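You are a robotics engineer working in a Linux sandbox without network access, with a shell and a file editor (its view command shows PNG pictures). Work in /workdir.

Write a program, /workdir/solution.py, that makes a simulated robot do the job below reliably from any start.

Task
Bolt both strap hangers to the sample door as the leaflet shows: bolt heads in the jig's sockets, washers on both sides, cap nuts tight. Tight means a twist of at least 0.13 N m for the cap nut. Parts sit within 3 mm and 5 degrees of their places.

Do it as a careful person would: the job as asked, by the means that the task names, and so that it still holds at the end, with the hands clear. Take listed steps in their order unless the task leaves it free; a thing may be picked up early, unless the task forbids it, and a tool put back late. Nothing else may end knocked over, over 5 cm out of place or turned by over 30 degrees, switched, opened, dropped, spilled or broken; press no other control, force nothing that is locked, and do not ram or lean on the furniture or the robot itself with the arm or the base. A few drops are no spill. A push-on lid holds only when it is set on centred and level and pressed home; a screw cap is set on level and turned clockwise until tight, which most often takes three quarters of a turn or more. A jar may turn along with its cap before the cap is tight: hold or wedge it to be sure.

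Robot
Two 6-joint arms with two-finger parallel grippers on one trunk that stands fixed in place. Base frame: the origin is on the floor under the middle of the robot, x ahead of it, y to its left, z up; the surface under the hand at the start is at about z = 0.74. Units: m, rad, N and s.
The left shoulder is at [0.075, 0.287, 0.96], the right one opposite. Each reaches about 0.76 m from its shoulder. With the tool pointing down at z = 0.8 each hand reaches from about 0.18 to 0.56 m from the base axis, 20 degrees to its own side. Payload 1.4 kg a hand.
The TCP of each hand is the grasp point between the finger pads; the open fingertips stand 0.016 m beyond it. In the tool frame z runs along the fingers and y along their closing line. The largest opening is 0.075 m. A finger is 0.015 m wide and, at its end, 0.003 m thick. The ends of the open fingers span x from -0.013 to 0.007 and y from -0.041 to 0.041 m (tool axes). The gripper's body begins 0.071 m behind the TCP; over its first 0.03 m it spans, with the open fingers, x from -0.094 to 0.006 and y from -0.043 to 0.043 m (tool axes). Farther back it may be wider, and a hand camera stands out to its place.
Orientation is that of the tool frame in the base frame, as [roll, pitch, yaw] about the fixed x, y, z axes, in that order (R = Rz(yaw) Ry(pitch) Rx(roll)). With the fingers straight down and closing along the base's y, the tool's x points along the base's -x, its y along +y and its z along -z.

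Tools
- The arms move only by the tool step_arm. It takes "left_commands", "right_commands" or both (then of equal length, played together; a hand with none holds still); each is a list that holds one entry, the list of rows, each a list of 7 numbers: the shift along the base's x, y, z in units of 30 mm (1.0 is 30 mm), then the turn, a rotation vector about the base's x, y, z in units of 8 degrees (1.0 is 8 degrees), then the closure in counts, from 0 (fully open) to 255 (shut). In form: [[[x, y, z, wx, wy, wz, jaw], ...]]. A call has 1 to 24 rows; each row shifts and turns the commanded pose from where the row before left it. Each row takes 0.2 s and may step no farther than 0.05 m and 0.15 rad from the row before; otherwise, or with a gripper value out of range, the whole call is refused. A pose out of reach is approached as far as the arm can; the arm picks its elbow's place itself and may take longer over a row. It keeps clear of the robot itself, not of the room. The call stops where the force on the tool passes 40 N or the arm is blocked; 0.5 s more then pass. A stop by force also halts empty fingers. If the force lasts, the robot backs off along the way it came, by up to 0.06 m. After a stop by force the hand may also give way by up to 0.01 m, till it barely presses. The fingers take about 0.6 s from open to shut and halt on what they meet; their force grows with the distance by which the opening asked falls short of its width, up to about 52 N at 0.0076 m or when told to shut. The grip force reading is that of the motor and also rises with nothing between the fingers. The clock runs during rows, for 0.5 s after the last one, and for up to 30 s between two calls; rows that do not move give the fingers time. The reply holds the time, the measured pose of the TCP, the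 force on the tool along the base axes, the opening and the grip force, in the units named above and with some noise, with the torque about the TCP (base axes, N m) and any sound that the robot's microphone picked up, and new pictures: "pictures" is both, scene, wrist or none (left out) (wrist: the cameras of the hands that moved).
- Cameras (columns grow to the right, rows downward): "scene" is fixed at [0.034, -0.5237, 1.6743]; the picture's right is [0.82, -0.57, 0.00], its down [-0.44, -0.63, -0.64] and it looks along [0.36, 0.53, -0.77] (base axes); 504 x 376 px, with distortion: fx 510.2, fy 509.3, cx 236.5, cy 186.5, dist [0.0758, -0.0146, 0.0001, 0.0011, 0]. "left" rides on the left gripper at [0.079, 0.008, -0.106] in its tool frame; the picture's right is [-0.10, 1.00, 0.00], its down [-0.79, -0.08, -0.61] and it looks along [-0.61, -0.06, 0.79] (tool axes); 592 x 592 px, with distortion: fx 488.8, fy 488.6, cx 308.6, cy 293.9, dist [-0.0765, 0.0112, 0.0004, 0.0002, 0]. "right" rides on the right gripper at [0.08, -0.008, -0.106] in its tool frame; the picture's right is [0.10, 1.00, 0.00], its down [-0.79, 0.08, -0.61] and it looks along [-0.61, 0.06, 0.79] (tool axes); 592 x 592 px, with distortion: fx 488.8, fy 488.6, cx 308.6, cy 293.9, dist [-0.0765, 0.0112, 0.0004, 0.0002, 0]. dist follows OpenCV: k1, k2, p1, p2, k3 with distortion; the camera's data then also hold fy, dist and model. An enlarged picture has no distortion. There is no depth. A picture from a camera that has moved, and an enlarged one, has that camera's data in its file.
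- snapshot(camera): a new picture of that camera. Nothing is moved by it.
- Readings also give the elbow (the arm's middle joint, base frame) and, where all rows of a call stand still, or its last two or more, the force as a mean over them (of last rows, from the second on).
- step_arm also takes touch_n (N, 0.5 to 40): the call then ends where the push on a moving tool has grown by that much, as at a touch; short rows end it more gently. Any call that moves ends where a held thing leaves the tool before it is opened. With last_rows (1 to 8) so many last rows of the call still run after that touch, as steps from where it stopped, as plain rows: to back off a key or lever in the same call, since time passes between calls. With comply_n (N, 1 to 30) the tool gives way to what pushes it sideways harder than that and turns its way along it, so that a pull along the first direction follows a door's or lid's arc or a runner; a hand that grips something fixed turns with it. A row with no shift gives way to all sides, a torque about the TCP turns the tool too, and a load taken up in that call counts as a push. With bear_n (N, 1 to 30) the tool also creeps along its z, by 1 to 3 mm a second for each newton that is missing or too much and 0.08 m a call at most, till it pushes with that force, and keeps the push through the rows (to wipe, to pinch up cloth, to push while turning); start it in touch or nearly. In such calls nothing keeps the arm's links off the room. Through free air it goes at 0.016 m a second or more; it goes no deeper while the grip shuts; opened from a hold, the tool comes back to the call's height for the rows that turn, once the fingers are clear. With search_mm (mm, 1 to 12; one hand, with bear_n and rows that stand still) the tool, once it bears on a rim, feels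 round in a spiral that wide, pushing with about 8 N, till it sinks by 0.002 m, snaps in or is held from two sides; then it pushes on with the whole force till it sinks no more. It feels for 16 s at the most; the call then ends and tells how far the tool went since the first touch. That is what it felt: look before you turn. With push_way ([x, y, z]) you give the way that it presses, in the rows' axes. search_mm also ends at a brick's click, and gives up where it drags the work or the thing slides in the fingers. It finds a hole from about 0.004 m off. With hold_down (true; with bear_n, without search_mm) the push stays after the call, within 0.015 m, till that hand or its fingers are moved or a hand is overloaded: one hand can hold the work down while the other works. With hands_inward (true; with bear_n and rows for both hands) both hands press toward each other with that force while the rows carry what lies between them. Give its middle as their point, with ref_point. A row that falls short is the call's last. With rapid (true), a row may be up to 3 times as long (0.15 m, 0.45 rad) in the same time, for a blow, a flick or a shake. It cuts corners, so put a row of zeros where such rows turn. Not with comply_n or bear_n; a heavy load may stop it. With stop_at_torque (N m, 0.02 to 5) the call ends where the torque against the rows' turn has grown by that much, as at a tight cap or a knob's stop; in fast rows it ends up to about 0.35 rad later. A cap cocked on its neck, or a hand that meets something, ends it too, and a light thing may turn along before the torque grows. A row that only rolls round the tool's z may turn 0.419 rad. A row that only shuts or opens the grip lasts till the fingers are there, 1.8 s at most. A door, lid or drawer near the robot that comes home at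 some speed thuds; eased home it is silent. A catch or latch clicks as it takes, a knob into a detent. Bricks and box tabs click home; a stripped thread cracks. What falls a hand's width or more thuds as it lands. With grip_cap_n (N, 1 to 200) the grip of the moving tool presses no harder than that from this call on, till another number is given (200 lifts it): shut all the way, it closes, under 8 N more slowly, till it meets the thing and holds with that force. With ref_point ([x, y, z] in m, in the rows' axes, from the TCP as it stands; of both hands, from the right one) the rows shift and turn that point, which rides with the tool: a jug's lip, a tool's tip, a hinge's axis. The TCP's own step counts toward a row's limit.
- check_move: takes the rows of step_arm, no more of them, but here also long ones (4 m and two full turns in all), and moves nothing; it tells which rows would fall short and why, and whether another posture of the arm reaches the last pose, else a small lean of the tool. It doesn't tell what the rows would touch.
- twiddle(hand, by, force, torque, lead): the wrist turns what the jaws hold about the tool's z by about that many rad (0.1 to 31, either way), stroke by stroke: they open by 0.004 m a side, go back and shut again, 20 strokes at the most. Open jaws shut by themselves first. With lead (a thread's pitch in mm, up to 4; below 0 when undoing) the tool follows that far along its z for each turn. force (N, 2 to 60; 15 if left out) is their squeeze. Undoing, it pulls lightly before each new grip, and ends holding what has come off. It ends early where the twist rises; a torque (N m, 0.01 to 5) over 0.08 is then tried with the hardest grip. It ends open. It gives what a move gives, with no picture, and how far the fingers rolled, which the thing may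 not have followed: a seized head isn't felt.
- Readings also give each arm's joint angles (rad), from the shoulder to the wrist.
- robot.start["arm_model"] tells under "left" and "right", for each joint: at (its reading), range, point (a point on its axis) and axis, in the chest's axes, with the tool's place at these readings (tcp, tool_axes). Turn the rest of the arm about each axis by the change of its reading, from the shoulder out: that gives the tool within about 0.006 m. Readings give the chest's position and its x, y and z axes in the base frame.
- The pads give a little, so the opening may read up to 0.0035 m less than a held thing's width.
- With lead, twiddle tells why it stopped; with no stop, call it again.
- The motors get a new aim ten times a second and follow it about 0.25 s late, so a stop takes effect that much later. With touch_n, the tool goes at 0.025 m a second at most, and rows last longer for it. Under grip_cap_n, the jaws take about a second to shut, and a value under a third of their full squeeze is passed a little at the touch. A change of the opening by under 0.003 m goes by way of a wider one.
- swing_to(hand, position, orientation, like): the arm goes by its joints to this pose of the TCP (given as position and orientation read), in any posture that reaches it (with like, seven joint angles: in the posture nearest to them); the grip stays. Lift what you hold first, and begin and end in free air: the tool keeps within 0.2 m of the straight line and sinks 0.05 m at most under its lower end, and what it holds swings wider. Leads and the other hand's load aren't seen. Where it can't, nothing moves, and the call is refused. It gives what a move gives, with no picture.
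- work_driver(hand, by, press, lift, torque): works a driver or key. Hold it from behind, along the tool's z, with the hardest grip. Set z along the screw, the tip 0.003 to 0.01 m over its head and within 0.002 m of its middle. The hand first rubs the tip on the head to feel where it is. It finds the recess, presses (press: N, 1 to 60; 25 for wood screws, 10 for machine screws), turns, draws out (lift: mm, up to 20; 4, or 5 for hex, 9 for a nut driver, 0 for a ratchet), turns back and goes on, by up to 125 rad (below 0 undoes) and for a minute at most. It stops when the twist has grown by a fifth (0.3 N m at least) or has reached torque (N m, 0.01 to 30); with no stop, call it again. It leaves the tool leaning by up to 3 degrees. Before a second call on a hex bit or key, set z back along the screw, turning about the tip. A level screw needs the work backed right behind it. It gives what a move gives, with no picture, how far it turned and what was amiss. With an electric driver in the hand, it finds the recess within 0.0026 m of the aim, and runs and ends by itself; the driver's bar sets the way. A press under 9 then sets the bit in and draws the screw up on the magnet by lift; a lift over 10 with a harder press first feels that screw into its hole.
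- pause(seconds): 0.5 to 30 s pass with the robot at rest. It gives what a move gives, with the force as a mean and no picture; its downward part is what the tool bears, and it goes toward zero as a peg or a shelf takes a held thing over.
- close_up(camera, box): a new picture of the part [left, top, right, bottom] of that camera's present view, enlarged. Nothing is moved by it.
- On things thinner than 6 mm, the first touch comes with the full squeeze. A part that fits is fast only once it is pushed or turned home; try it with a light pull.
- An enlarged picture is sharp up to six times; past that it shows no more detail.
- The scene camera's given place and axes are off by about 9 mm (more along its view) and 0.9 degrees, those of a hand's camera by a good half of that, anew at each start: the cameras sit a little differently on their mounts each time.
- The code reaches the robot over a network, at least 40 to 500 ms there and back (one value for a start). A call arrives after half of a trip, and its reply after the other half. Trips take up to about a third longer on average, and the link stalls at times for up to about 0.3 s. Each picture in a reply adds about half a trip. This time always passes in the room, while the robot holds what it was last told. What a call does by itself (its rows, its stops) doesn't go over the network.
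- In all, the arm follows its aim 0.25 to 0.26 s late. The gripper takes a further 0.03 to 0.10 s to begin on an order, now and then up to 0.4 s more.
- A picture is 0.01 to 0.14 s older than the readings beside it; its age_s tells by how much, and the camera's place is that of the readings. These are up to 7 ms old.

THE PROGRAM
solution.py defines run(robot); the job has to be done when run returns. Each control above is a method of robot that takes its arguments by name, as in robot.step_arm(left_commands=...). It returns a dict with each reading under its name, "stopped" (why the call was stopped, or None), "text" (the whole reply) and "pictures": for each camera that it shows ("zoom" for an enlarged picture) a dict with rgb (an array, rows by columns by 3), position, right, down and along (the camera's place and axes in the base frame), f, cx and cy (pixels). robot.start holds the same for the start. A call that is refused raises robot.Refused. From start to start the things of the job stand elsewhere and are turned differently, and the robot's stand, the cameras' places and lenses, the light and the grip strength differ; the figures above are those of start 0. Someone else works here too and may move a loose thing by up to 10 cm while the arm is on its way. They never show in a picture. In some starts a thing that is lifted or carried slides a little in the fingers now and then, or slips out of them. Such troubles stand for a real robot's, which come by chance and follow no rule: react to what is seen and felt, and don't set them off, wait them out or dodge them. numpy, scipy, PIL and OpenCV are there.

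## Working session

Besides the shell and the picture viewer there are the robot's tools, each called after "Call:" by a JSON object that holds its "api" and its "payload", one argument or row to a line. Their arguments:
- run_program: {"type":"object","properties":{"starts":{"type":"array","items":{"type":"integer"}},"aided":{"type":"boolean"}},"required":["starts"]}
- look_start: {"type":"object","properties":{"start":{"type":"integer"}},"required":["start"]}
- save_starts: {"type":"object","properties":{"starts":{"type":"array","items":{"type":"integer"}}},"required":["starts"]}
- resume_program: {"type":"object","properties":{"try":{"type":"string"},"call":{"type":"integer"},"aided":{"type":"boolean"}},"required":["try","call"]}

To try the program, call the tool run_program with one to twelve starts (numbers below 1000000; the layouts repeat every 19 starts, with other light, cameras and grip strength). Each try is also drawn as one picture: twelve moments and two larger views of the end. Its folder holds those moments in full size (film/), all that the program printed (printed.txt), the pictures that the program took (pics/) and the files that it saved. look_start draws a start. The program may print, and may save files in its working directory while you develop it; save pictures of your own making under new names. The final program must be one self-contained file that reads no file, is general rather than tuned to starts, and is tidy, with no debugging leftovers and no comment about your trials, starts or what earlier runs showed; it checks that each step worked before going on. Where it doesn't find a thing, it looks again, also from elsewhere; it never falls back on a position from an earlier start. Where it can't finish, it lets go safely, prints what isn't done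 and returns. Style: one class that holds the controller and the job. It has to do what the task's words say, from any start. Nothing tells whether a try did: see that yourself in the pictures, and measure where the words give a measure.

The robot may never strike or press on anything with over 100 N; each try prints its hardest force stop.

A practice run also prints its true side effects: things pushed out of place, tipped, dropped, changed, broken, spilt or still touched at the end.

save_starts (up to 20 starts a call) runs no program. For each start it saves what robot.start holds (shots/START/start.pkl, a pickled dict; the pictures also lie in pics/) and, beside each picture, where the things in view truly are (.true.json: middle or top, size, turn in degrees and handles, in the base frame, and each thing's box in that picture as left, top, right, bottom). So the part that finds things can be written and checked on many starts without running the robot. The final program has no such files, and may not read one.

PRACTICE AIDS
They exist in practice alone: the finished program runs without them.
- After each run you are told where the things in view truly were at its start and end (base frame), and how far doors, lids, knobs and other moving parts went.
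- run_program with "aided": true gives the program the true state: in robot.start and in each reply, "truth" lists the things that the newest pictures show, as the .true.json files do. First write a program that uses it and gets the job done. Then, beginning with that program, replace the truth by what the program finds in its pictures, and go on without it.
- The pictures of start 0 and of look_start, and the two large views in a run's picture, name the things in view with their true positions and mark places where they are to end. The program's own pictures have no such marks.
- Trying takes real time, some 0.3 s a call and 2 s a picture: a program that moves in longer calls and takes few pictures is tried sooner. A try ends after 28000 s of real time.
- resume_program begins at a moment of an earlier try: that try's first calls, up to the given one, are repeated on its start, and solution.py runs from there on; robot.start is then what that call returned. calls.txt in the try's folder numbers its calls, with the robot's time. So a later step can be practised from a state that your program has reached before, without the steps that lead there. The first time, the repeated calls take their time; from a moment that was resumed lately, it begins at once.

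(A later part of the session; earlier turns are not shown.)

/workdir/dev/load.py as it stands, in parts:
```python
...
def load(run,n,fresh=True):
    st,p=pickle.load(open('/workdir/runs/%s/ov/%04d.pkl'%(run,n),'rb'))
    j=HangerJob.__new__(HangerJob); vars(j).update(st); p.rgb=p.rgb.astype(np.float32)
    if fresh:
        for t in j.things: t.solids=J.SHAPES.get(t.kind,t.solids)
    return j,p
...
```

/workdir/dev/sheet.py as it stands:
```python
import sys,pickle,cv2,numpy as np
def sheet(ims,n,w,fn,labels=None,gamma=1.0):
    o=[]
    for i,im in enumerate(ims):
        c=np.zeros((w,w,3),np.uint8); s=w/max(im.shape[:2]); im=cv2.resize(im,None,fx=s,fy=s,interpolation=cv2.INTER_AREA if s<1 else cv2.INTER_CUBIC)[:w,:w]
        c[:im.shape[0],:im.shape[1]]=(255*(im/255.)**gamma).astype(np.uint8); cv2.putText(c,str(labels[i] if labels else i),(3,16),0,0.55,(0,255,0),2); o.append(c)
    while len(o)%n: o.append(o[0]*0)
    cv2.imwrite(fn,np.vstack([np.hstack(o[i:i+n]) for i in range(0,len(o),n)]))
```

View /workdir/start0/pics/000_scene.png

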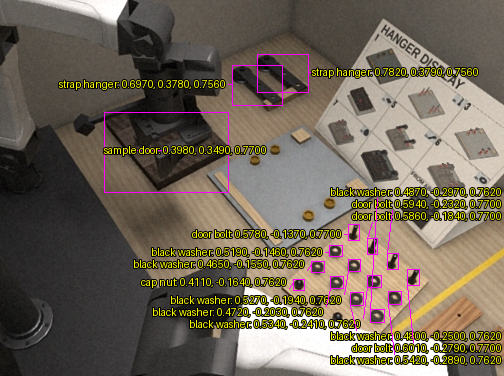

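```bash
cd /workdir && sleep 30; cat tmp/m0.txt; for n in 0 2 3; do echo == $n; grep -E "PICK|RESULT|FAILED|LAID" tmp/m_start$n/log.txt | cut -c1-160; done; python - <<'P'
import pickle,numpy as np
np.set_printoptions(precision=2,suppress=True)
for n in (0,2,3):
    M=pickle.load(open(f'/workdir/tmp/m_start{n}/moves.pkl','rb'))
    for a in ('left','right'):
        A=np.concatenate([m['aims'] for m in M if m['arm']==a])
        print(n,a,A.min(0),A.max(0))
P
```

```text
calls 263 clock 381.19999999999135 real 81 cpu 80
== 0
15 23s PICK right bolt [ 577.09 -135.07  747.99] [18, 36]
33 47s RESULT bolt True [ 0.11  0.09  0.01  0.02 -0.01 -0.99]
33 47s PICK right bolt [ 585.57 -182.21  748.08] [13, 27]
51 70s RESULT bolt True [-0.02 -0.13  0.01  0.03 -0.03 -0.69]
51 70s PICK right bolt [ 593.48 -229.68  748.11] [8, 24]
67 94s RESULT bolt True [ 0.02 -0.05  0.    0.03 -0.04  0.33]
67 94s PICK left bolt [341.68  23.36 740.  ] [-44, 30]
86 123s RESULT bolt True [ 0.    0.    0.   -0.02 -0.02 -0.58]
86 123s PICK right bolt [ 601.39 -276.89  748.15] [2, 27]
103 151s RESULT bolt True [ 0.01 -0.08  0.01  0.06 -0.05 -0.23]
103 151s PICK left bolt [340.25  24.39 740.01] [-45, 15]
122 180s RESULT bolt True [ 0.02 -0.01  0.02 -0.06 -0.1  -0.47]
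122 180s PICK right washer [ 518.51 -144.71  760.97] [19, 36]
143 211s RESULT washer True [-0.05 -0.03  0.04 -0.07  0.23  0.  ]
143 211s PICK right washer [ 526.26 -192.12  761.  ] [13, 27]
161 234s RESULT washer True [-0.08 -0.07  0.08 -0.37  0.31 -0.  ]
161 234s PICK right washer [ 534.13 -239.49  761.04] [7, 15]
177 257s RESULT washer True [-0.02 -0.03  0.   -0.03  0.02 -0.36]
177 257s PICK left washer [342.15  23.06 740.  ] [-44, 27]
196 287s RESULT washer True [-0.04 -0.    0.04  0.05  0.28  0.  ]
196 287s PICK right washer [ 541.87 -286.8   761.05] [2, 15]
213 315s RESULT washer True [-0.02 -0.01  0.   -0.01  0.01 -0.68]
213 315s PICK left washer [340.36  24.48 740.  ] [-45, 15]
232 344s RESULT washer True [-0.04  0.03  0.01 -0.05  0.34  0.  ]
232 344s PICK left door [400.08 349.73 739.98] [1, 24]
261 381s RESULT door True [-0.15 -0.03  0.05  0.02 -0.01  0.05]
== 2
15 23s PICK right bolt [ 486.42 -173.66  748.  ] [17, 27]
35 48s RESULT bolt True [ 0.05  0.08  0.01  0.02 -0.04 -1.04]
35 48s PICK right nut [ 311.97 -153.31  751.97] [30, 27]
== 3
15 23s PICK left door [503.73 384.83 740.  ] [5, 24]
31 48s RESULT door True [-0.07 -0.04  0.01 -0.03  0.01  0.06]
55 84s LAID [-0.69  0.23 -0.02  0.04  0.15 -0.29]
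55 84s PICK left hanger [418.84 289.76 748.15] [45, 15]
72 112s RESULT hanger True [-0.01 -0.04 -0.   -0.02 -0.01  0.  ]
96 147s LAID [ 0.1  -0.17 -0.05 -0.1   0.    0.05]
0 left [-0.79 -0.11  0.55 -0.03 -0.23 -0.5 ] [0.24 0.97 2.26 1.51 0.21 0.42]
0 right [-0.23 -0.06  0.76 -0.04 -0.32 -0.65] [0.87 1.04 2.03 1.48 0.21 0.45]
2 left [-0.5  -0.04  0.55  1.18 -0.07 -0.35] [0.24 0.86 1.91 1.51 0.04 0.25]
2 right [-0.23 -0.09  0.78 -0.15 -0.27 -0.55] [0.67 1.02 2.55 1.43 0.25 0.52]
3 left [-0.76 -0.04  0.54 -1.08 -0.33 -1.89] [0.65 1.39 2.31 1.51 1.2  0.24]
3 right [-0.23 -0.04  0.76  1.19 -0.02 -0.24] [0.66 0.74 1.91 1.48 0.09 0.45]
```

Call:
{"api": "run_program", "payload": {
  "starts": [0,1,2,3,12]
}}

```text
start 0: the program ran to its end; ended at 28 s after 13 calls; force stops 0; side effects: none; picture: runs/012_start0/film.png
truly, at the start (base frame, m): sample door middle [0.398, 0.349, 0.77], turned -89.0 degrees; strap hanger middle [0.697, 0.378, 0.756], turned 1.0 degrees; strap hanger middle [0.782, 0.379, 0.756], turned 1.0 degrees; door bolt middle [0.578, -0.137, 0.77], turned -77.0 degrees; black washer middle [0.519, -0.146, 0.762], turned -81.0 degrees; black washer middle [0.465, -0.155, 0.762], turned -81.0 degrees; door bolt middle [0.586, -0.184, 0.77], turned -90.0 degrees; black washer middle [0.527, -0.194, 0.762], turned -81.0 degrees; black washer middle [0.472, -0.203, 0.762], turned -81.0 degrees; door bolt middle [0.594, -0.232, 0.77], turned -67.0 degrees; black washer middle [0.534, -0.241, 0.762], turned -81.0 degrees; black washer middle [0.48, -0.25, 0.762], turned -81.0 degrees; door bolt middle [0.601, -0.279, 0.77], turned -83.0 degrees; black washer middle [0.542, -0.289, 0.762], turned -81.0 degrees; black washer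 middle [0.487, -0.297, 0.762], turned -81.0 degrees; cap nut middle [0.411, -0.164, 0.762], turned -81.0 degrees
truly, at the end (base frame, m): sample door middle [0.398, 0.349, 0.77], turned -89.0 degrees; strap hanger middle [0.697, 0.378, 0.756], turned 1.0 degrees; strap hanger middle [0.782, 0.379, 0.756], turned 1.0 degrees; door bolt middle [0.578, -0.137, 0.77], turned -77.0 degrees; black washer middle [0.519, -0.146, 0.762], turned -81.0 degrees; black washer middle [0.465, -0.155, 0.762], turned -81.0 degrees; door bolt middle [0.586, -0.184, 0.77], turned -90.0 degrees; black washer middle [0.527, -0.194, 0.762], turned -81.0 degrees; door bolt middle [0.594, -0.232, 0.77], turned -67.0 degrees; black washer middle [0.534, -0.241, 0.762], turned -81.0 degrees; black washer middle [0.48, -0.25, 0.762], turned -81.0 degrees; door bolt middle [0.601, -0.279, 0.77], turned -83.0 degrees; black washer middle [0.542, -0.289, 0.762], turned -81.0 degrees; black washer middle [0.487, -0.297, 0.762], turned -81.0 degrees; cap nut middle [0.411, -0.164, 0.762], turned -81.0 degrees; cap nut middle [0.426, -0.259, 0.762], turned -47.0 degrees
anger: hanger.pose[0, 3])
    ~~~~~~~~~~~~~~~~~^^^^^^^^^^^^^^^^^^^^^^^^^^^^^^^^^^^^^^
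  File "solution.py", line 1012, in <lambda>
    self.hangers.sort(key=lambda hanger: hanger.pose[0, 3])
                                         ~~~~~~~~~~~^^^^^^
TypeError: 'NoneType' object is not subscriptable

calls 13 clock 27.6 real 32 cpu 10

start 1: the program ran to its end; ended at 28 s after 13 calls; force stops 0; side effects: none; picture: runs/012_start1/film.png
truly, at the start (base frame, m): sample door middle [0.406, 0.348, 0.77], turned -103.0 degrees; strap hanger middle [0.68, 0.39, 0.756], turned -4.0 degrees; strap hanger middle [0.764, 0.384, 0.756], turned -4.0 degrees; door bolt middle [0.565, -0.111, 0.77], turned -76.0 degrees; black washer middle [0.506, -0.122, 0.762], turned -80.0 degrees; black washer middle [0.452, -0.131, 0.762], turned -80.0 degrees; door bolt middle [0.573, -0.159, 0.77], turned -89.0 degrees; black washer middle [0.514, -0.169, 0.762], turned -80.0 degrees; black washer middle [0.46, -0.178, 0.762], turned -80.0 degrees; door bolt middle [0.582, -0.206, 0.77], turned -66.0 degrees; black washer middle [0.522, -0.216, 0.762], turned -80.0 degrees; black washer middle [0.468, -0.226, 0.762], turned -80.0 degrees; door bolt middle [0.59, -0.253, 0.77], turned -82.0 degrees; black washer middle [0.531, -0.264, 0.762], turned -80.0 degrees; black washer middle [0.476, -0.273, 0.762], turned -80.0 degrees; cap nut middle [0.398, -0.141, 0.762], turned -80.0 degrees
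truly, at the end (base frame, m): sample door middle [0.406, 0.348, 0.77], turned -103.0 degrees; strap hanger middle [0.68, 0.39, 0.756], turned -4.0 degrees; strap hanger middle [0.764, 0.384, 0.756], turned -4.0 degrees; door bolt middle [0.565, -0.111, 0.77], turned -76.0 degrees; black washer middle [0.506, -0.122, 0.762], turned -80.0 degrees; black washer middle [0.452, -0.131, 0.762], turned -80.0 degrees; door bolt middle [0.573, -0.159, 0.77], turned -89.0 degrees; black washer middle [0.514, -0.169, 0.762], turned -80.0 degrees; black washer middle [0.46, -0.178, 0.762], turned -80.0 degrees; door bolt middle [0.582, -0.206, 0.77], turned -66.0 degrees; black washer middle [0.522, -0.216, 0.762], turned -80.0 degrees; black washer middle [0.468, -0.226, 0.762], turned -80.0 degrees; door bolt middle [0.59, -0.253, 0.77], turned -82.0 degrees; black washer middle [0.531, -0.264, 0.762], turned -80.0 degrees; black washer middle [0.476, -0.273, 0.762], turned -80.0 degrees; cap nut middle [0.398, -0.141, 0.762], turned -80.0 degrees
anger: hanger.pose[0, 3])
    ~~~~~~~~~~~~~~~~~^^^^^^^^^^^^^^^^^^^^^^^^^^^^^^^^^^^^^^
  File "solution.py", line 1012, in <lambda>
    self.hangers.sort(key=lambda hanger: hanger.pose[0, 3])
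                                         ~~~~~~~~~~~^^^^^^
TypeError: 'NoneType' object is not subscriptable

calls 13 clock 27.8 real 27 cpu 9

start 2: the program ran to its end; ended at 26 s after 13 calls; force stops 0; side effects: none; picture: runs/012_start2/film.png
truly, at the start (base frame, m): sample door middle [0.446, 0.341, 0.77], turned -97.0 degrees; strap hanger middle [0.711, 0.419, 0.756], turned 3.0 degrees; strap hanger middle [0.795, 0.424, 0.756], turned 3.0 degrees; door bolt middle [0.495, -0.124, 0.77], turned -77.0 degrees; black washer middle [0.436, -0.133, 0.762], turned -81.0 degrees; black washer middle [0.382, -0.142, 0.762], turned -81.0 degrees; door bolt middle [0.503, -0.171, 0.77], turned -90.0 degrees; black washer middle [0.444, -0.181, 0.762], turned -81.0 degrees; black washer middle [0.39, -0.19, 0.762], turned -81.0 degrees; door bolt middle [0.511, -0.218, 0.77], turned -67.0 degrees; black washer middle [0.452, -0.228, 0.762], turned -81.0 degrees; black washer middle [0.397, -0.237, 0.762], turned -81.0 degrees; door bolt middle [0.519, -0.266, 0.77], turned -83.0 degrees; black washer middle [0.46, -0.276, 0.762], turned -81.0 degrees; black washer middle [0.405, -0.285, 0.762], turned -81.0 degrees; cap nut middle [0.328, -0.151, 0.762], turned -81.0 degrees
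truly, at the end (base frame, m): sample door middle [0.446, 0.341, 0.77], turned -97.0 degrees; strap hanger middle [0.711, 0.419, 0.756], turned 3.0 degrees; strap hanger middle [0.795, 0.424, 0.756], turned 3.0 degrees; door bolt middle [0.495, -0.124, 0.77], turned -77.0 degrees; black washer middle [0.436, -0.133, 0.762], turned -81.0 degrees; black washer middle [0.382, -0.142, 0.762], turned -81.0 degrees; door bolt middle [0.503, -0.171, 0.77], turned -90.0 degrees; black washer middle [0.444, -0.181, 0.762], turned -81.0 degrees; black washer middle [0.39, -0.19, 0.762], turned -81.0 degrees; door bolt middle [0.511, -0.218, 0.77], turned -67.0 degrees; black washer middle [0.452, -0.228, 0.762], turned -81.0 degrees; black washer middle [0.397, -0.237, 0.762], turned -81.0 degrees; door bolt middle [0.519, -0.266, 0.77], turned -83.0 degrees; black washer middle [0.46, -0.276, 0.762], turned -81.0 degrees; black washer middle [0.405, -0.285, 0.762], turned -81.0 degrees; cap nut middle [0.328, -0.151, 0.762], turned -81.0 degrees
anger: hanger.pose[0, 3])
    ~~~~~~~~~~~~~~~~~^^^^^^^^^^^^^^^^^^^^^^^^^^^^^^^^^^^^^^
  File "solution.py", line 1012, in <lambda>
    self.hangers.sort(key=lambda hanger: hanger.pose[0, 3])
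                                         ~~~~~~~~~~~^^^^^^
TypeError: 'NoneType' object is not subscriptable

calls 13 clock 26.1 real 26 cpu 9

start 3: the program ran to its end; ended at 27 s after 13 calls; force stops 0; side effects: none; picture: runs/012_start3/film.png
truly, at the start (base frame, m): sample door middle [0.503, 0.385, 0.77], turned -85.0 degrees; strap hanger middle [0.675, 0.391, 0.756], turned 7.0 degrees; strap hanger middle [0.759, 0.401, 0.756], turned 7.0 degrees; door bolt middle [0.604, -0.142, 0.77], turned -84.0 degrees; black washer middle [0.544, -0.144, 0.762], turned -88.0 degrees; black washer middle [0.489, -0.145, 0.762], turned -88.0 degrees; door bolt middle [0.605, -0.19, 0.77], turned -97.0 degrees; black washer middle [0.545, -0.192, 0.762], turned -88.0 degrees; black washer middle [0.49, -0.193, 0.762], turned -88.0 degrees; door bolt middle [0.607, -0.238, 0.77], turned -74.0 degrees; black washer middle [0.547, -0.24, 0.762], turned -88.0 degrees; black washer middle [0.492, -0.241, 0.762], turned -88.0 degrees; door bolt middle [0.608, -0.286, 0.77], turned -90.0 degrees; black washer middle [0.548, -0.288, 0.762], turned -88.0 degrees; black washer middle [0.493, -0.289, 0.762], turned -88.0 degrees; cap nut middle [0.434, -0.147, 0.762], turned -88.0 degrees
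truly, at the end (base frame, m): sample door middle [0.503, 0.385, 0.77], turned -85.0 degrees; strap hanger middle [0.675, 0.391, 0.756], turned 7.0 degrees; strap hanger middle [0.759, 0.401, 0.756], turned 7.0 degrees; door bolt middle [0.604, -0.142, 0.77], turned -84.0 degrees; black washer middle [0.544, -0.144, 0.762], turned -88.0 degrees; black washer middle [0.489, -0.145, 0.762], turned -88.0 degrees; door bolt middle [0.605, -0.19, 0.77], turned -97.0 degrees; black washer middle [0.545, -0.192, 0.762], turned -88.0 degrees; door bolt middle [0.607, -0.238, 0.77], turned -74.0 degrees; black washer middle [0.547, -0.24, 0.762], turned -88.0 degrees; black washer middle [0.492, -0.241, 0.762], turned -88.0 degrees; door bolt middle [0.608, -0.286, 0.77], turned -90.0 degrees; black washer middle [0.548, -0.288, 0.762], turned -88.0 degrees; black washer middle [0.493, -0.289, 0.762], turned -88.0 degrees; cap nut middle [0.434, -0.147, 0.762], turned -88.0 degrees; cap nut middle [0.436, -0.195, 0.762], turned -71.0 degrees
anger: hanger.pose[0, 3])
    ~~~~~~~~~~~~~~~~~^^^^^^^^^^^^^^^^^^^^^^^^^^^^^^^^^^^^^^
  File "solution.py", line 1012, in <lambda>
    self.hangers.sort(key=lambda hanger: hanger.pose[0, 3])
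                                         ~~~~~~~~~~~^^^^^^
TypeError: 'NoneType' object is not subscriptable

calls 13 clock 27.1 real 30 cpu 10

start 12: the program ran to its end; ended at 120 s after 60 calls; force stops 0; side effects: none; picture: runs/012_start12/film.png
truly, at the start (base frame, m): sample door middle [0.451, 0.345, 0.77], turned -97.0 degrees; strap hanger middle [0.728, 0.39, 0.756], turned 23.0 degrees; strap hanger middle [0.806, 0.423, 0.756], turned 23.0 degrees; door bolt middle [0.57, -0.147, 0.77], turned -86.0 degrees; black washer middle [0.51, -0.146, 0.762], turned -90.0 degrees; black washer middle [0.455, -0.146, 0.762], turned -90.0 degrees; door bolt middle [0.57, -0.195, 0.77], turned -99.0 degrees; black washer middle [0.51, -0.194, 0.762], turned -90.0 degrees; black washer middle [0.455, -0.194, 0.762], turned -90.0 degrees; door bolt middle [0.57, -0.243, 0.77], turned -76.0 degrees; black washer middle [0.51, -0.242, 0.762], turned -90.0 degrees; black washer middle [0.455, -0.242, 0.762], turned -90.0 degrees; door bolt middle [0.569, -0.291, 0.77], turned -92.0 degrees; black washer middle [0.509, -0.29, 0.762], turned -90.0 degrees; black washer middle [0.454, -0.29, 0.762], turned -90.0 degrees; cap nut middle [0.4, -0.146, 0.762], turned -90.0 degrees
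truly, at the end (base frame, m): sample door middle [0.515, 0.058, 0.785], turned -90.0 degrees; strap hanger middle [0.441, 0.32, 0.75], turned -39.0 degrees; strap hanger middle [0.806, 0.423, 0.756], turned 23.0 degrees; door bolt middle [0.57, -0.147, 0.77], turned -86.0 degrees; black washer middle [0.51, -0.146, 0.762], turned -90.0 degrees; black washer middle [0.455, -0.146, 0.762], turned -90.0 degrees; door bolt middle [0.57, -0.195, 0.77], turned -99.0 degrees; black washer middle [0.51, -0.194, 0.762], turned -90.0 degrees; black washer middle [0.455, -0.194, 0.762], turned -90.0 degrees; door bolt middle [0.57, -0.243, 0.77], turned -76.0 degrees; black washer middle [0.51, -0.242, 0.762], turned -90.0 degrees; black washer middle [0.455, -0.242, 0.762], turned -90.0 degrees; door bolt middle [0.569, -0.291, 0.77], turned -92.0 degrees; black washer middle [0.509, -0.29, 0.762], turned -90.0 degrees; black washer middle [0.454, -0.29, 0.762], turned -90.0 degrees; cap nut middle [0.4, -0.146, 0.762], turned -90.0 degrees
^^^^^^^^^^^^^^^^^^^^^^^^^^^^^^^^^^^^^^^
  File "solution.py", line 1358, in pick
    super().pick(arm, part, *a, **k)
    ~~~~~~~~~~~~^^^^^^^^^^^^^^^^^^^^
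  File "solution.py", line 1042, in pick
    raise RuntimeError(f"a {part.kind} is not where it was")
RuntimeError: a hanger is not where it was

calls 60 clock 120.0 real 102 cpu 17
```

```bash
cd /workdir && cat runs/012_start0/log.txt | cut -c1-220 | head -30; cat dev/ov.py; cat dev/load.py; ls runs/012_start0/ov
```

```text
1 0s swing left [-0.52 -1.44  0.31  6.15 21.39 34.59] None
2 0s swing right [ 5.27 -3.04  0.15 -1.19 -9.09 38.49] None
3 5s   move right 8 miss mrad [-3.62  1.07 -0.29 -7.56 -4.66 -6.43] mm [ 1.99 -0.15 -0.21]
4 5s   pic 4 right f489 finger:0.83 table:0.00(no) board:0.66 board:0.52(no) board:0.54
5 9s   move right 9 miss mrad [-0.18  0.88  0.18  0.08 -2.84 -1.75] mm [-0.25  0.22 -0.38]
6 9s   pic 6 right f489 finger:0.82 table:0.71 jig:0.86[,1.2,-0.3,-2.4] jig:0.16(no) jig:0.15(no)
7 15s   move right 14 miss mrad [ 1.62 -2.53  1.76  2.74  4.66  3.97] mm [-1.18  0.01  0.3 ]
8 16s   move left 6 miss mrad [-1.68  1.29 -3.99 -4.76 -0.26 -4.17] mm [ 2.18 -0.32  0.65]
9 16s   pic 9 left f489 finger:0.78 table:0.72 door:0.80[-1.2,-1.6,4.6] door:0.81[12.9,6.3,15.1] door:0.12(no)
10 22s   move left 10 miss mrad [-0.87 -9.6  -6.56 -2.47  0.17 -2.94] mm [ 1.26 -0.35  6.04]
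11 22s   pic 11 left f489 finger:0.85 table:0.59 hanger:0.73[-0.2,3.5,8.4] hanger:0.35(no) hanger:0.73[-4.2,15.8,25.9] hanger:0.38(no) hanger:0.20(no) hanger:0.20(no)
12 28s   move left 12 miss mrad [-1.79 -4.22  2.97 -2.14 -1.37 -0.75] mm [-0.38 -0.4   0.89]
13 28s FAILED Traceback (most recent call last):
  File "solution.py", line 1375, in run
    space['scenario'](job, start)
    ~~~~~~~~~~~~~~~~~^^^^^^^^^^^^
  File "<string>", line 2, in scenario
  File "solution.py", line 1012, in survey
    self.hangers.sort(key=lambda hanger: hanger.pose[0, 3])
    ~~~~~~~~~~~~~~~~~^^^^^^^^^^^^^^^^^^^^^^^^^^^^^^^^^^^^^^
  File "solution.py", line 1012, in <lambda>
    self.hangers.sort(key=lambda hanger: hanger.pose[0, 3])
                                         ~~~~~~~~~~~^^^^^^
TypeError: 'NoneType' object is not subscriptable

13 28s   pic 13 left f489 finger:0.81 table:0.84
13 28s jig (array([567.93,  53.39, 740.04]), np.float64(-0.2))
13 28s board (array([ 509.95, -223.36,  739.97]), np.float64(8.9))
13 28s door (array([404.22, 348.18, 739.99]), np.float64(1.2))
13 28s hanger (array([789.83, 332.63, 761.99]), np.float64(90.3))
import sys,glob,cv2; sys.path.insert(0,'/workdir/dev')
from sheet import sheet
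# ov.py dir n w numbers...   (dir:number allowed)
d=sys.argv[1]; n=int(sys.argv[2]); w=int(sys.argv[3]); ims=[]; lab=[]
for a in sys.argv[4:]:
    if ':' in a:
        st,a=a.split(':'); d=d.split('_start')[0]+'_start'+st
    if '-' in a:
        lo,hi=map(int,a.split('-')); fs=[f for f in sorted(glob.glob(d+'/ov/*.jpg')) if lo<=int(f[-8:-4])<=hi]
    else: fs=['%s/ov/%04d.jpg'%(d,int(a))]
    ims+=[cv2.imread(f) for f in fs]; lab+=[d.split('start')[-1]+':'+f[-8:-4] for f in fs]
sheet(ims,n,w,'/workdir/tmp/a.png',lab)
import sys,glob; sys.path.insert(0,'/workdir/dev')
from job import *
import job as J
from sheet import sheet
def load(run,n,fresh=True):
    st,p=pickle.load(open('/workdir/runs/%s/ov/%04d.pkl'%(run,n),'rb'))
    j=HangerJob.__new__(HangerJob); vars(j).update(st); p.rgb=p.rgb.astype(np.float32)
    if fresh:
        for t in j.things: t.solids=J.SHAPES.get(t.kind,t.solids)
    return j,p
def show(j,p,things,s=1.5):
    m=outline(p,j.scene(p.camera,things))
    if not len(m.owner): return overlay(p,[],s)
    o,st=edge_candidates(p,m,4)
    return overlay(p,[(m,((np.abs(o)<np.maximum(1.5,0.2*m.scale)[:,None])&(st>.3)).any(1))],s)
def crop(j,p,im,point,half,s):
    u=project(p,apply(inverse(j.where(p.camera)),point))
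    if p.camera.holder: u=p.size-1-u
    return cv2.getRectSubPix(np.ascontiguousarray(im),(2*half,2*half),tuple(((u+.5)*s-.5).round()))
0004.jpg
0004.pkl
0006.jpg
0006.pkl
0009.jpg
0009.pkl
0011.jpg
0011.pkl
0013.jpg
0013.pkl
```

```bash
cd /workdir && cat runs/012_start12/log.txt | cut -c1-220 | head -90
```

```text
1 0s swing left [-0.97 -2.43  0.53 -3.67 22.95 36.68] None
2 0s swing right [ 1.14 -1.54  2.29  5.46 -0.66 34.66] None
3 5s   move right 8 miss mrad [ 0.99  1.16  2.37 -8.49 -2.25 -1.96] mm [ 1.33  0.96 -0.92]
4 5s   pic 4 right f489 finger:0.81 table:0.00(no) board:0.65 board:0.52 board:0.50(no)
5 10s   move right 9 miss mrad [ 1.82 -7.1   3.76 -5.4  -0.7   3.66] mm [-0.22  1.17  2.09]
6 10s   pic 6 right f489 finger:0.82 table:0.73 jig:0.88[-0.1,1.1,1.,] jig:0.19(no) jig:0.23(no)
7 16s   move right 14 miss mrad [ 0.37  1.37 -0.54  2.91  3.08  3.13] mm [-0.63 -0.16 -0.02]
8 18s   move left 6 miss mrad [ 0.67  4.61 -1.7  -2.99  1.17 -1.76] mm [ 1.24  0.13 -0.89]
9 18s   pic 9 left f489 finger:0.82 table:0.78 door:0.80[0.3,0.5,2.6] door:0.81[,1.5,12.1,16.2]
10 23s   move left 10 miss mrad [ 0.41 -2.74 -0.86 -1.12  0.88  5.55] mm [0.32 0.34 1.44]
11 23s   pic 11 left f489 finger:0.80 table:0.70 hanger:0.69[1.1,5.6,8.8] hanger:0.69[-12.2,16.1,21.1] hanger:0.06(no) hanger:0.11(no) hanger:0.64[,5.6,9.1,12.2] hanger:0.19(no)
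12 29s   move left 12 miss mrad [-2.71  5.34 -5.27  0.69  3.25 -1.21] mm [ 0.08 -1.96 -0.81]
13 29s   pic 13 left f489 finger:0.86 table:0.85
14 33s   move left 12 miss mrad [-0.54 -1.76 -0.85  1.77 -4.69 -1.57] mm [-0.35  0.53  0.68]
15 33s   pic 15 scene f482 table:0.72
15 33s jig (array([566.22,  47.41, 740.  ]), np.float64(-0.5))
15 33s board (array([ 485.66, -225.3 ,  739.99]), np.float64(-0.9))
15 33s door (array([456.95, 339.07, 740.01]), np.float64(-7.6))
15 33s hanger (array([751.11, 340.36, 761.99]), np.float64(112.4))
15 33s hanger (array([829.69, 373.1 , 762.  ]), np.float64(112.2))
15 33s left offset [  3.16   2.01  -2.78 -29.61  30.5  -33.44] sag [ 0.    0.82  0.51  8.5  11.6   0.  ] base [ -1.44  -0.88   0.99   2.85 -10.71   0.29] mount [ 0.94 -3.38  6.79 -6.01  5.48  1.58]
15 33s right offset [ -1.12   3.06 -10.38   7.08  19.29 -34.74] sag [ 0.    1.    0.29  9.   12.06 -0.  ] base [ 1.31 -0.31  2.1   1.49 -4.27 -0.09] mount [ 3.85  4.47 -0.3  -0.52  2.96 -2.46]
15 33s PICK left door [456.95 339.07 740.01] [-8, 27]
16 37s   move left 11 miss mrad [-2.92  3.47 -2.44 13.99 -6.87 -3.33] mm [-2.85 -0.49 -1.47]
17 37s   pic 17 left f489 finger:0.80 table:0.70 door:0.74[-0.,,0.1,-0.7]
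18 39s   move left 4 miss mrad [-1.24  3.03  2.41 11.21 -1.91 -1.19] mm [-4.03 -0.71 -2.49]
19 39s   pic 19 left f489 finger:0.74 table:0.73 door:0.71[-0.,-0.,-0.2]
20 42s   pulse [  0.    0.    0.  -13.1  -3.9   1.8] -> [ -0.3   0.7  -0.2 -13.1  -5.3   0.2]
20 42s  trim 1 [ 3.3  1.2  1.5  0.1 -0.8  0. ] -> [ 0.4  0.3  0.9 -0.2 -0.2 -0.1]
21 42s  trim 0 [-0.   0.1  0.6 -0.1 -0.1 -0.1] -> [-0.   0.1  0.6 -0.1 -0.1 -0.1]
21 42s   pic 21 left f489 finger:0.78 table:0.72 door:0.69[-0.1,-0.1,-0.1]
22 44s   lower [-0.9 15.7  1.  -0.2 -0.9  1. ] gap 28.2 grip 0.1
22 44s  lower 6.4 got 6.2
22 44s  trim 0 [-0.6  0.1 -0.2 -0.2  0.  -0. ] -> [-0.6  0.1 -0.2 -0.2  0.  -0. ]
23 44s   pic 23 left f489 finger:0.70 table:0.72 door:0.71[-0.,-0.,-0.]
24 47s   set_jaws [-0.3 -0.1  0.1 -0.2 -1.8  0.3] gap 13.9 grip 55.3
25 49s   move left 7 miss mrad [-0.62 -5.36  1.38 -2.74  0.11  1.23] mm [ 0.87 -0.11  1.8 ]
26 49s  in hand [25.67 -0.32 53.73] tilt 0.6
26 49s   pic 26 left f489 finger:0.56 table:0.80 door:0.62[-0.2,-0.3,-0.9]
28 57s   move left 29 miss mrad [ -1.11 -10.51   9.7   -8.09  -2.72   0.27] mm [ 0.23 -0.27  2.84]
29 57s   pic 29 left f489 finger:0.49 table:0.00(no) door:0.59[,0.,-1.,1.]
30 60s   lower [-1.5 35.6 -1.   0.3 -0.5  1.2] gap 13.9 grip 55.0
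30 60s  lower 24.7 got 17.6
31 62s   set_jaws [1.3 0.4 1.2 1.9 0.5 0.4] gap 25.7 grip 0.0
32 64s   move left 5 miss mrad [-0.42 -1.04 -4.17  1.4   0.19  0.18] mm [ 0.72 -0.71  1.68]
33 64s RESULT door True [ 0.36  0.23 -3.5  -1.24  0.07 -0.25]
33 64s   pic 33 left f489 finger:0.70 table:0.85 door:0.77[,0.3,-2.9,2.4]
35 72s   move left 29 miss mrad [-1.28  3.11  6.65 -5.45  2.07  3.27] mm [-1.98 -1.33 -3.26]
36 72s   pic 36 left f489 finger:0.67 table:0.68 hanger:0.82[-0.1,0.5,-0.8]
37 74s   move left 4 miss mrad [ 1.43  0.64 10.22  6.07 -0.27  4.73] mm [-3.9   0.6  -5.76]
38 74s   pic 38 left f489 finger:0.52 table:0.53 hanger:0.70[-0.1,0.5,-0.1]
39 77s   pulse [ -4.9   0.    0.  -26.9   0.    0. ] -> [ -4.7  -0.8  -0.6 -26.6   0.1   3.1]
39 77s  trim 1 [ 4.3 -2.8  6.4  0.2 -1.2 -0.2] -> [ 1.7 -2.  -0.4 -0.   0.4 -0.1]
40 79s   move left 7 miss mrad [-0.19 -0.53  2.49 -4.23 -3.78  2.75] mm [-0.32  0.49  0.22]
41 79s   pic 41 left f489 finger:0.71 table:0.60 hanger:0.75[-0.2,0.4,-0.1]
42 81s   pulse [ 6.9  0.   0.  -3.2  0.  -2.1] -> [ 8.5 -0.8 -1.2 -6.8 -1.3 -0.4]
42 81s  trim 1 [-0.4  4.8  0.9 -0.2 -0.1  0.2] -> [-0.7 -1.4 -1.7 -0.2  0.4 -0.3]
43 82s   set_jaws [ 0.6 -0.2  0.2  4.1 -0.   0.6] gap 13.9 grip 0.9
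44 84s   move left 4 miss mrad [ 1.5   5.66 -7.15 -9.79 -1.86  0.93] mm [1.5 1.5 1.4]
45 86s   set_jaws [  0.5  -0.3  -0.2 -12.1  -0.1  -2.3] gap 5.0 grip 54.9
46 86s   pic 46 left f489 finger:0.85 table:0.65 hanger:0.41[,2.8,2.5,-1.8]
47 89s   move left 7 miss mrad [-0.63 19.76 14.81 42.68  1.86 -4.36] mm [-10.87  -1.96 -28.43]
48 89s   pic 48 left f489 finger:0.56 table:0.76 hanger:0.60[-2.3,-3.2,1.4]
50 98s   move left 35 miss mrad [ -1.95  11.46   5.04  28.79 -31.53 -12.54] mm [-4.61 -1.29 -9.41]
51 98s   pic 51 left f489 finger:0.85 table:0.57 hanger:0.87[-1.1,2.9,-1.7]
52 101s   move left 6 miss mrad [-0.49 -9.53  7.84 14.82  4.47 -1.05] mm [-2.75 -1.97  1.79]
53 101s   pic 53 left f489 finger:0.81 table:0.59 hanger:0.86[-0.2,0.1,-4.5]
54 109s   set_jaws [ -0.9  -1.1   3.8   5.8 -14.4  -1.7] gap 14.6 grip 1.5
55 110s   move left 4 miss mrad [-0.17 -1.83 -1.8   0.72  5.79 -3.89] mm [ 0.5  -0.28  1.6 ]
56 110s   pic 56 left f489 finger:0.71 table:0.64 hanger:0.54[,4.5,2.6,-5.4]
57 114s   move left 11 miss mrad [-47.32  22.87  25.52  34.5    1.03  -1.59] mm [-12.53 -26.63  -9.57]
58 114s LAID [-6.68  0.69 -1.36  0.2   0.77  4.93]
58 114s PICK left hanger [412.84 290.22 746.81] [50, 15]
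58 114s   pic 58 left f489 finger:0.71 table:0.60 hanger:0.37(no)
59 120s   move left 23 miss mrad [ 0.02 -2.01  5.73  9.47  6.31  0.75] mm [-4.13 -1.32 -0.61]
60 120s FAILED Traceback (most recent call last):
  File "solution.py", line 1375, in run
    space['scenario'](job, start)
    ~~~~~~~~~~~~~~~~~^^^^^^^^^^^^
  File "<string>", line 36, in scenario
  File "solution.py", line 1139, in pass_over
    self.take(arm, part, T)
    ~~~~~~~~~^^^^^^^^^^^^^^
  File "solution.py", line 1135, in take
    self.pick(arm, part, yaws[0], max(leans[0], leans[1] + tilt_of(self.where(part)) - tilt_of(T)))
    ~~~~~~~~~^^^^^^^^^^^^^^^^^^^^^^^^^^^^^^^^^^^^^^^^^^^^^^^^^^^^^^^^^^^^^^^^^^^^^^^^^^^^^^^^^^^^^^
  File "solution.py", line 1358, in pick
    super().pick(arm, part, *a, **k)
    ~~~~~~~~~~~~^^^^^^^^^^^^^^^^^^^^
  File "solution.py", line 1042, in pick
```

```bash
cd /workdir && python dev/ov.py runs/012_start0 2 700 11 1:11 2:11 3:11
```

```text
(no output)
```

View /workdir/tmp/a.png

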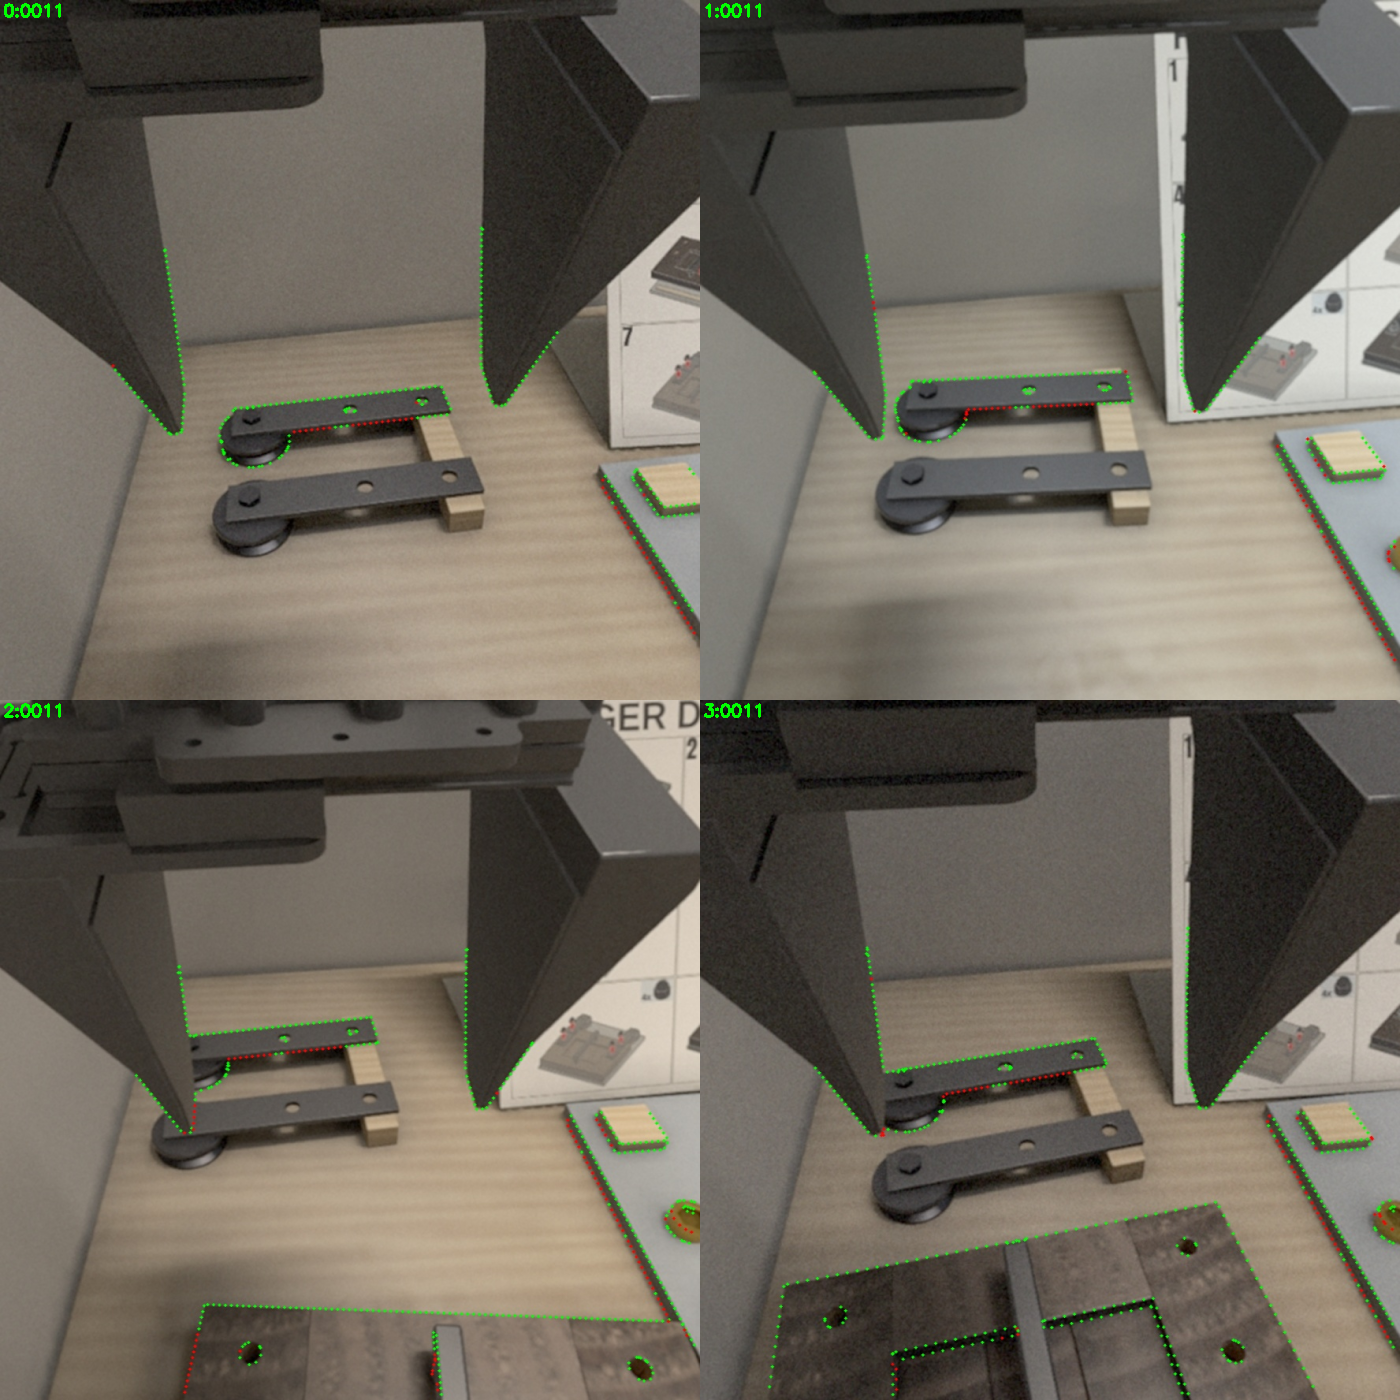

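```bash
cd /workdir && python dev/ov.py runs/012_start12 4 440 23-61
```

```text
(no output)
```

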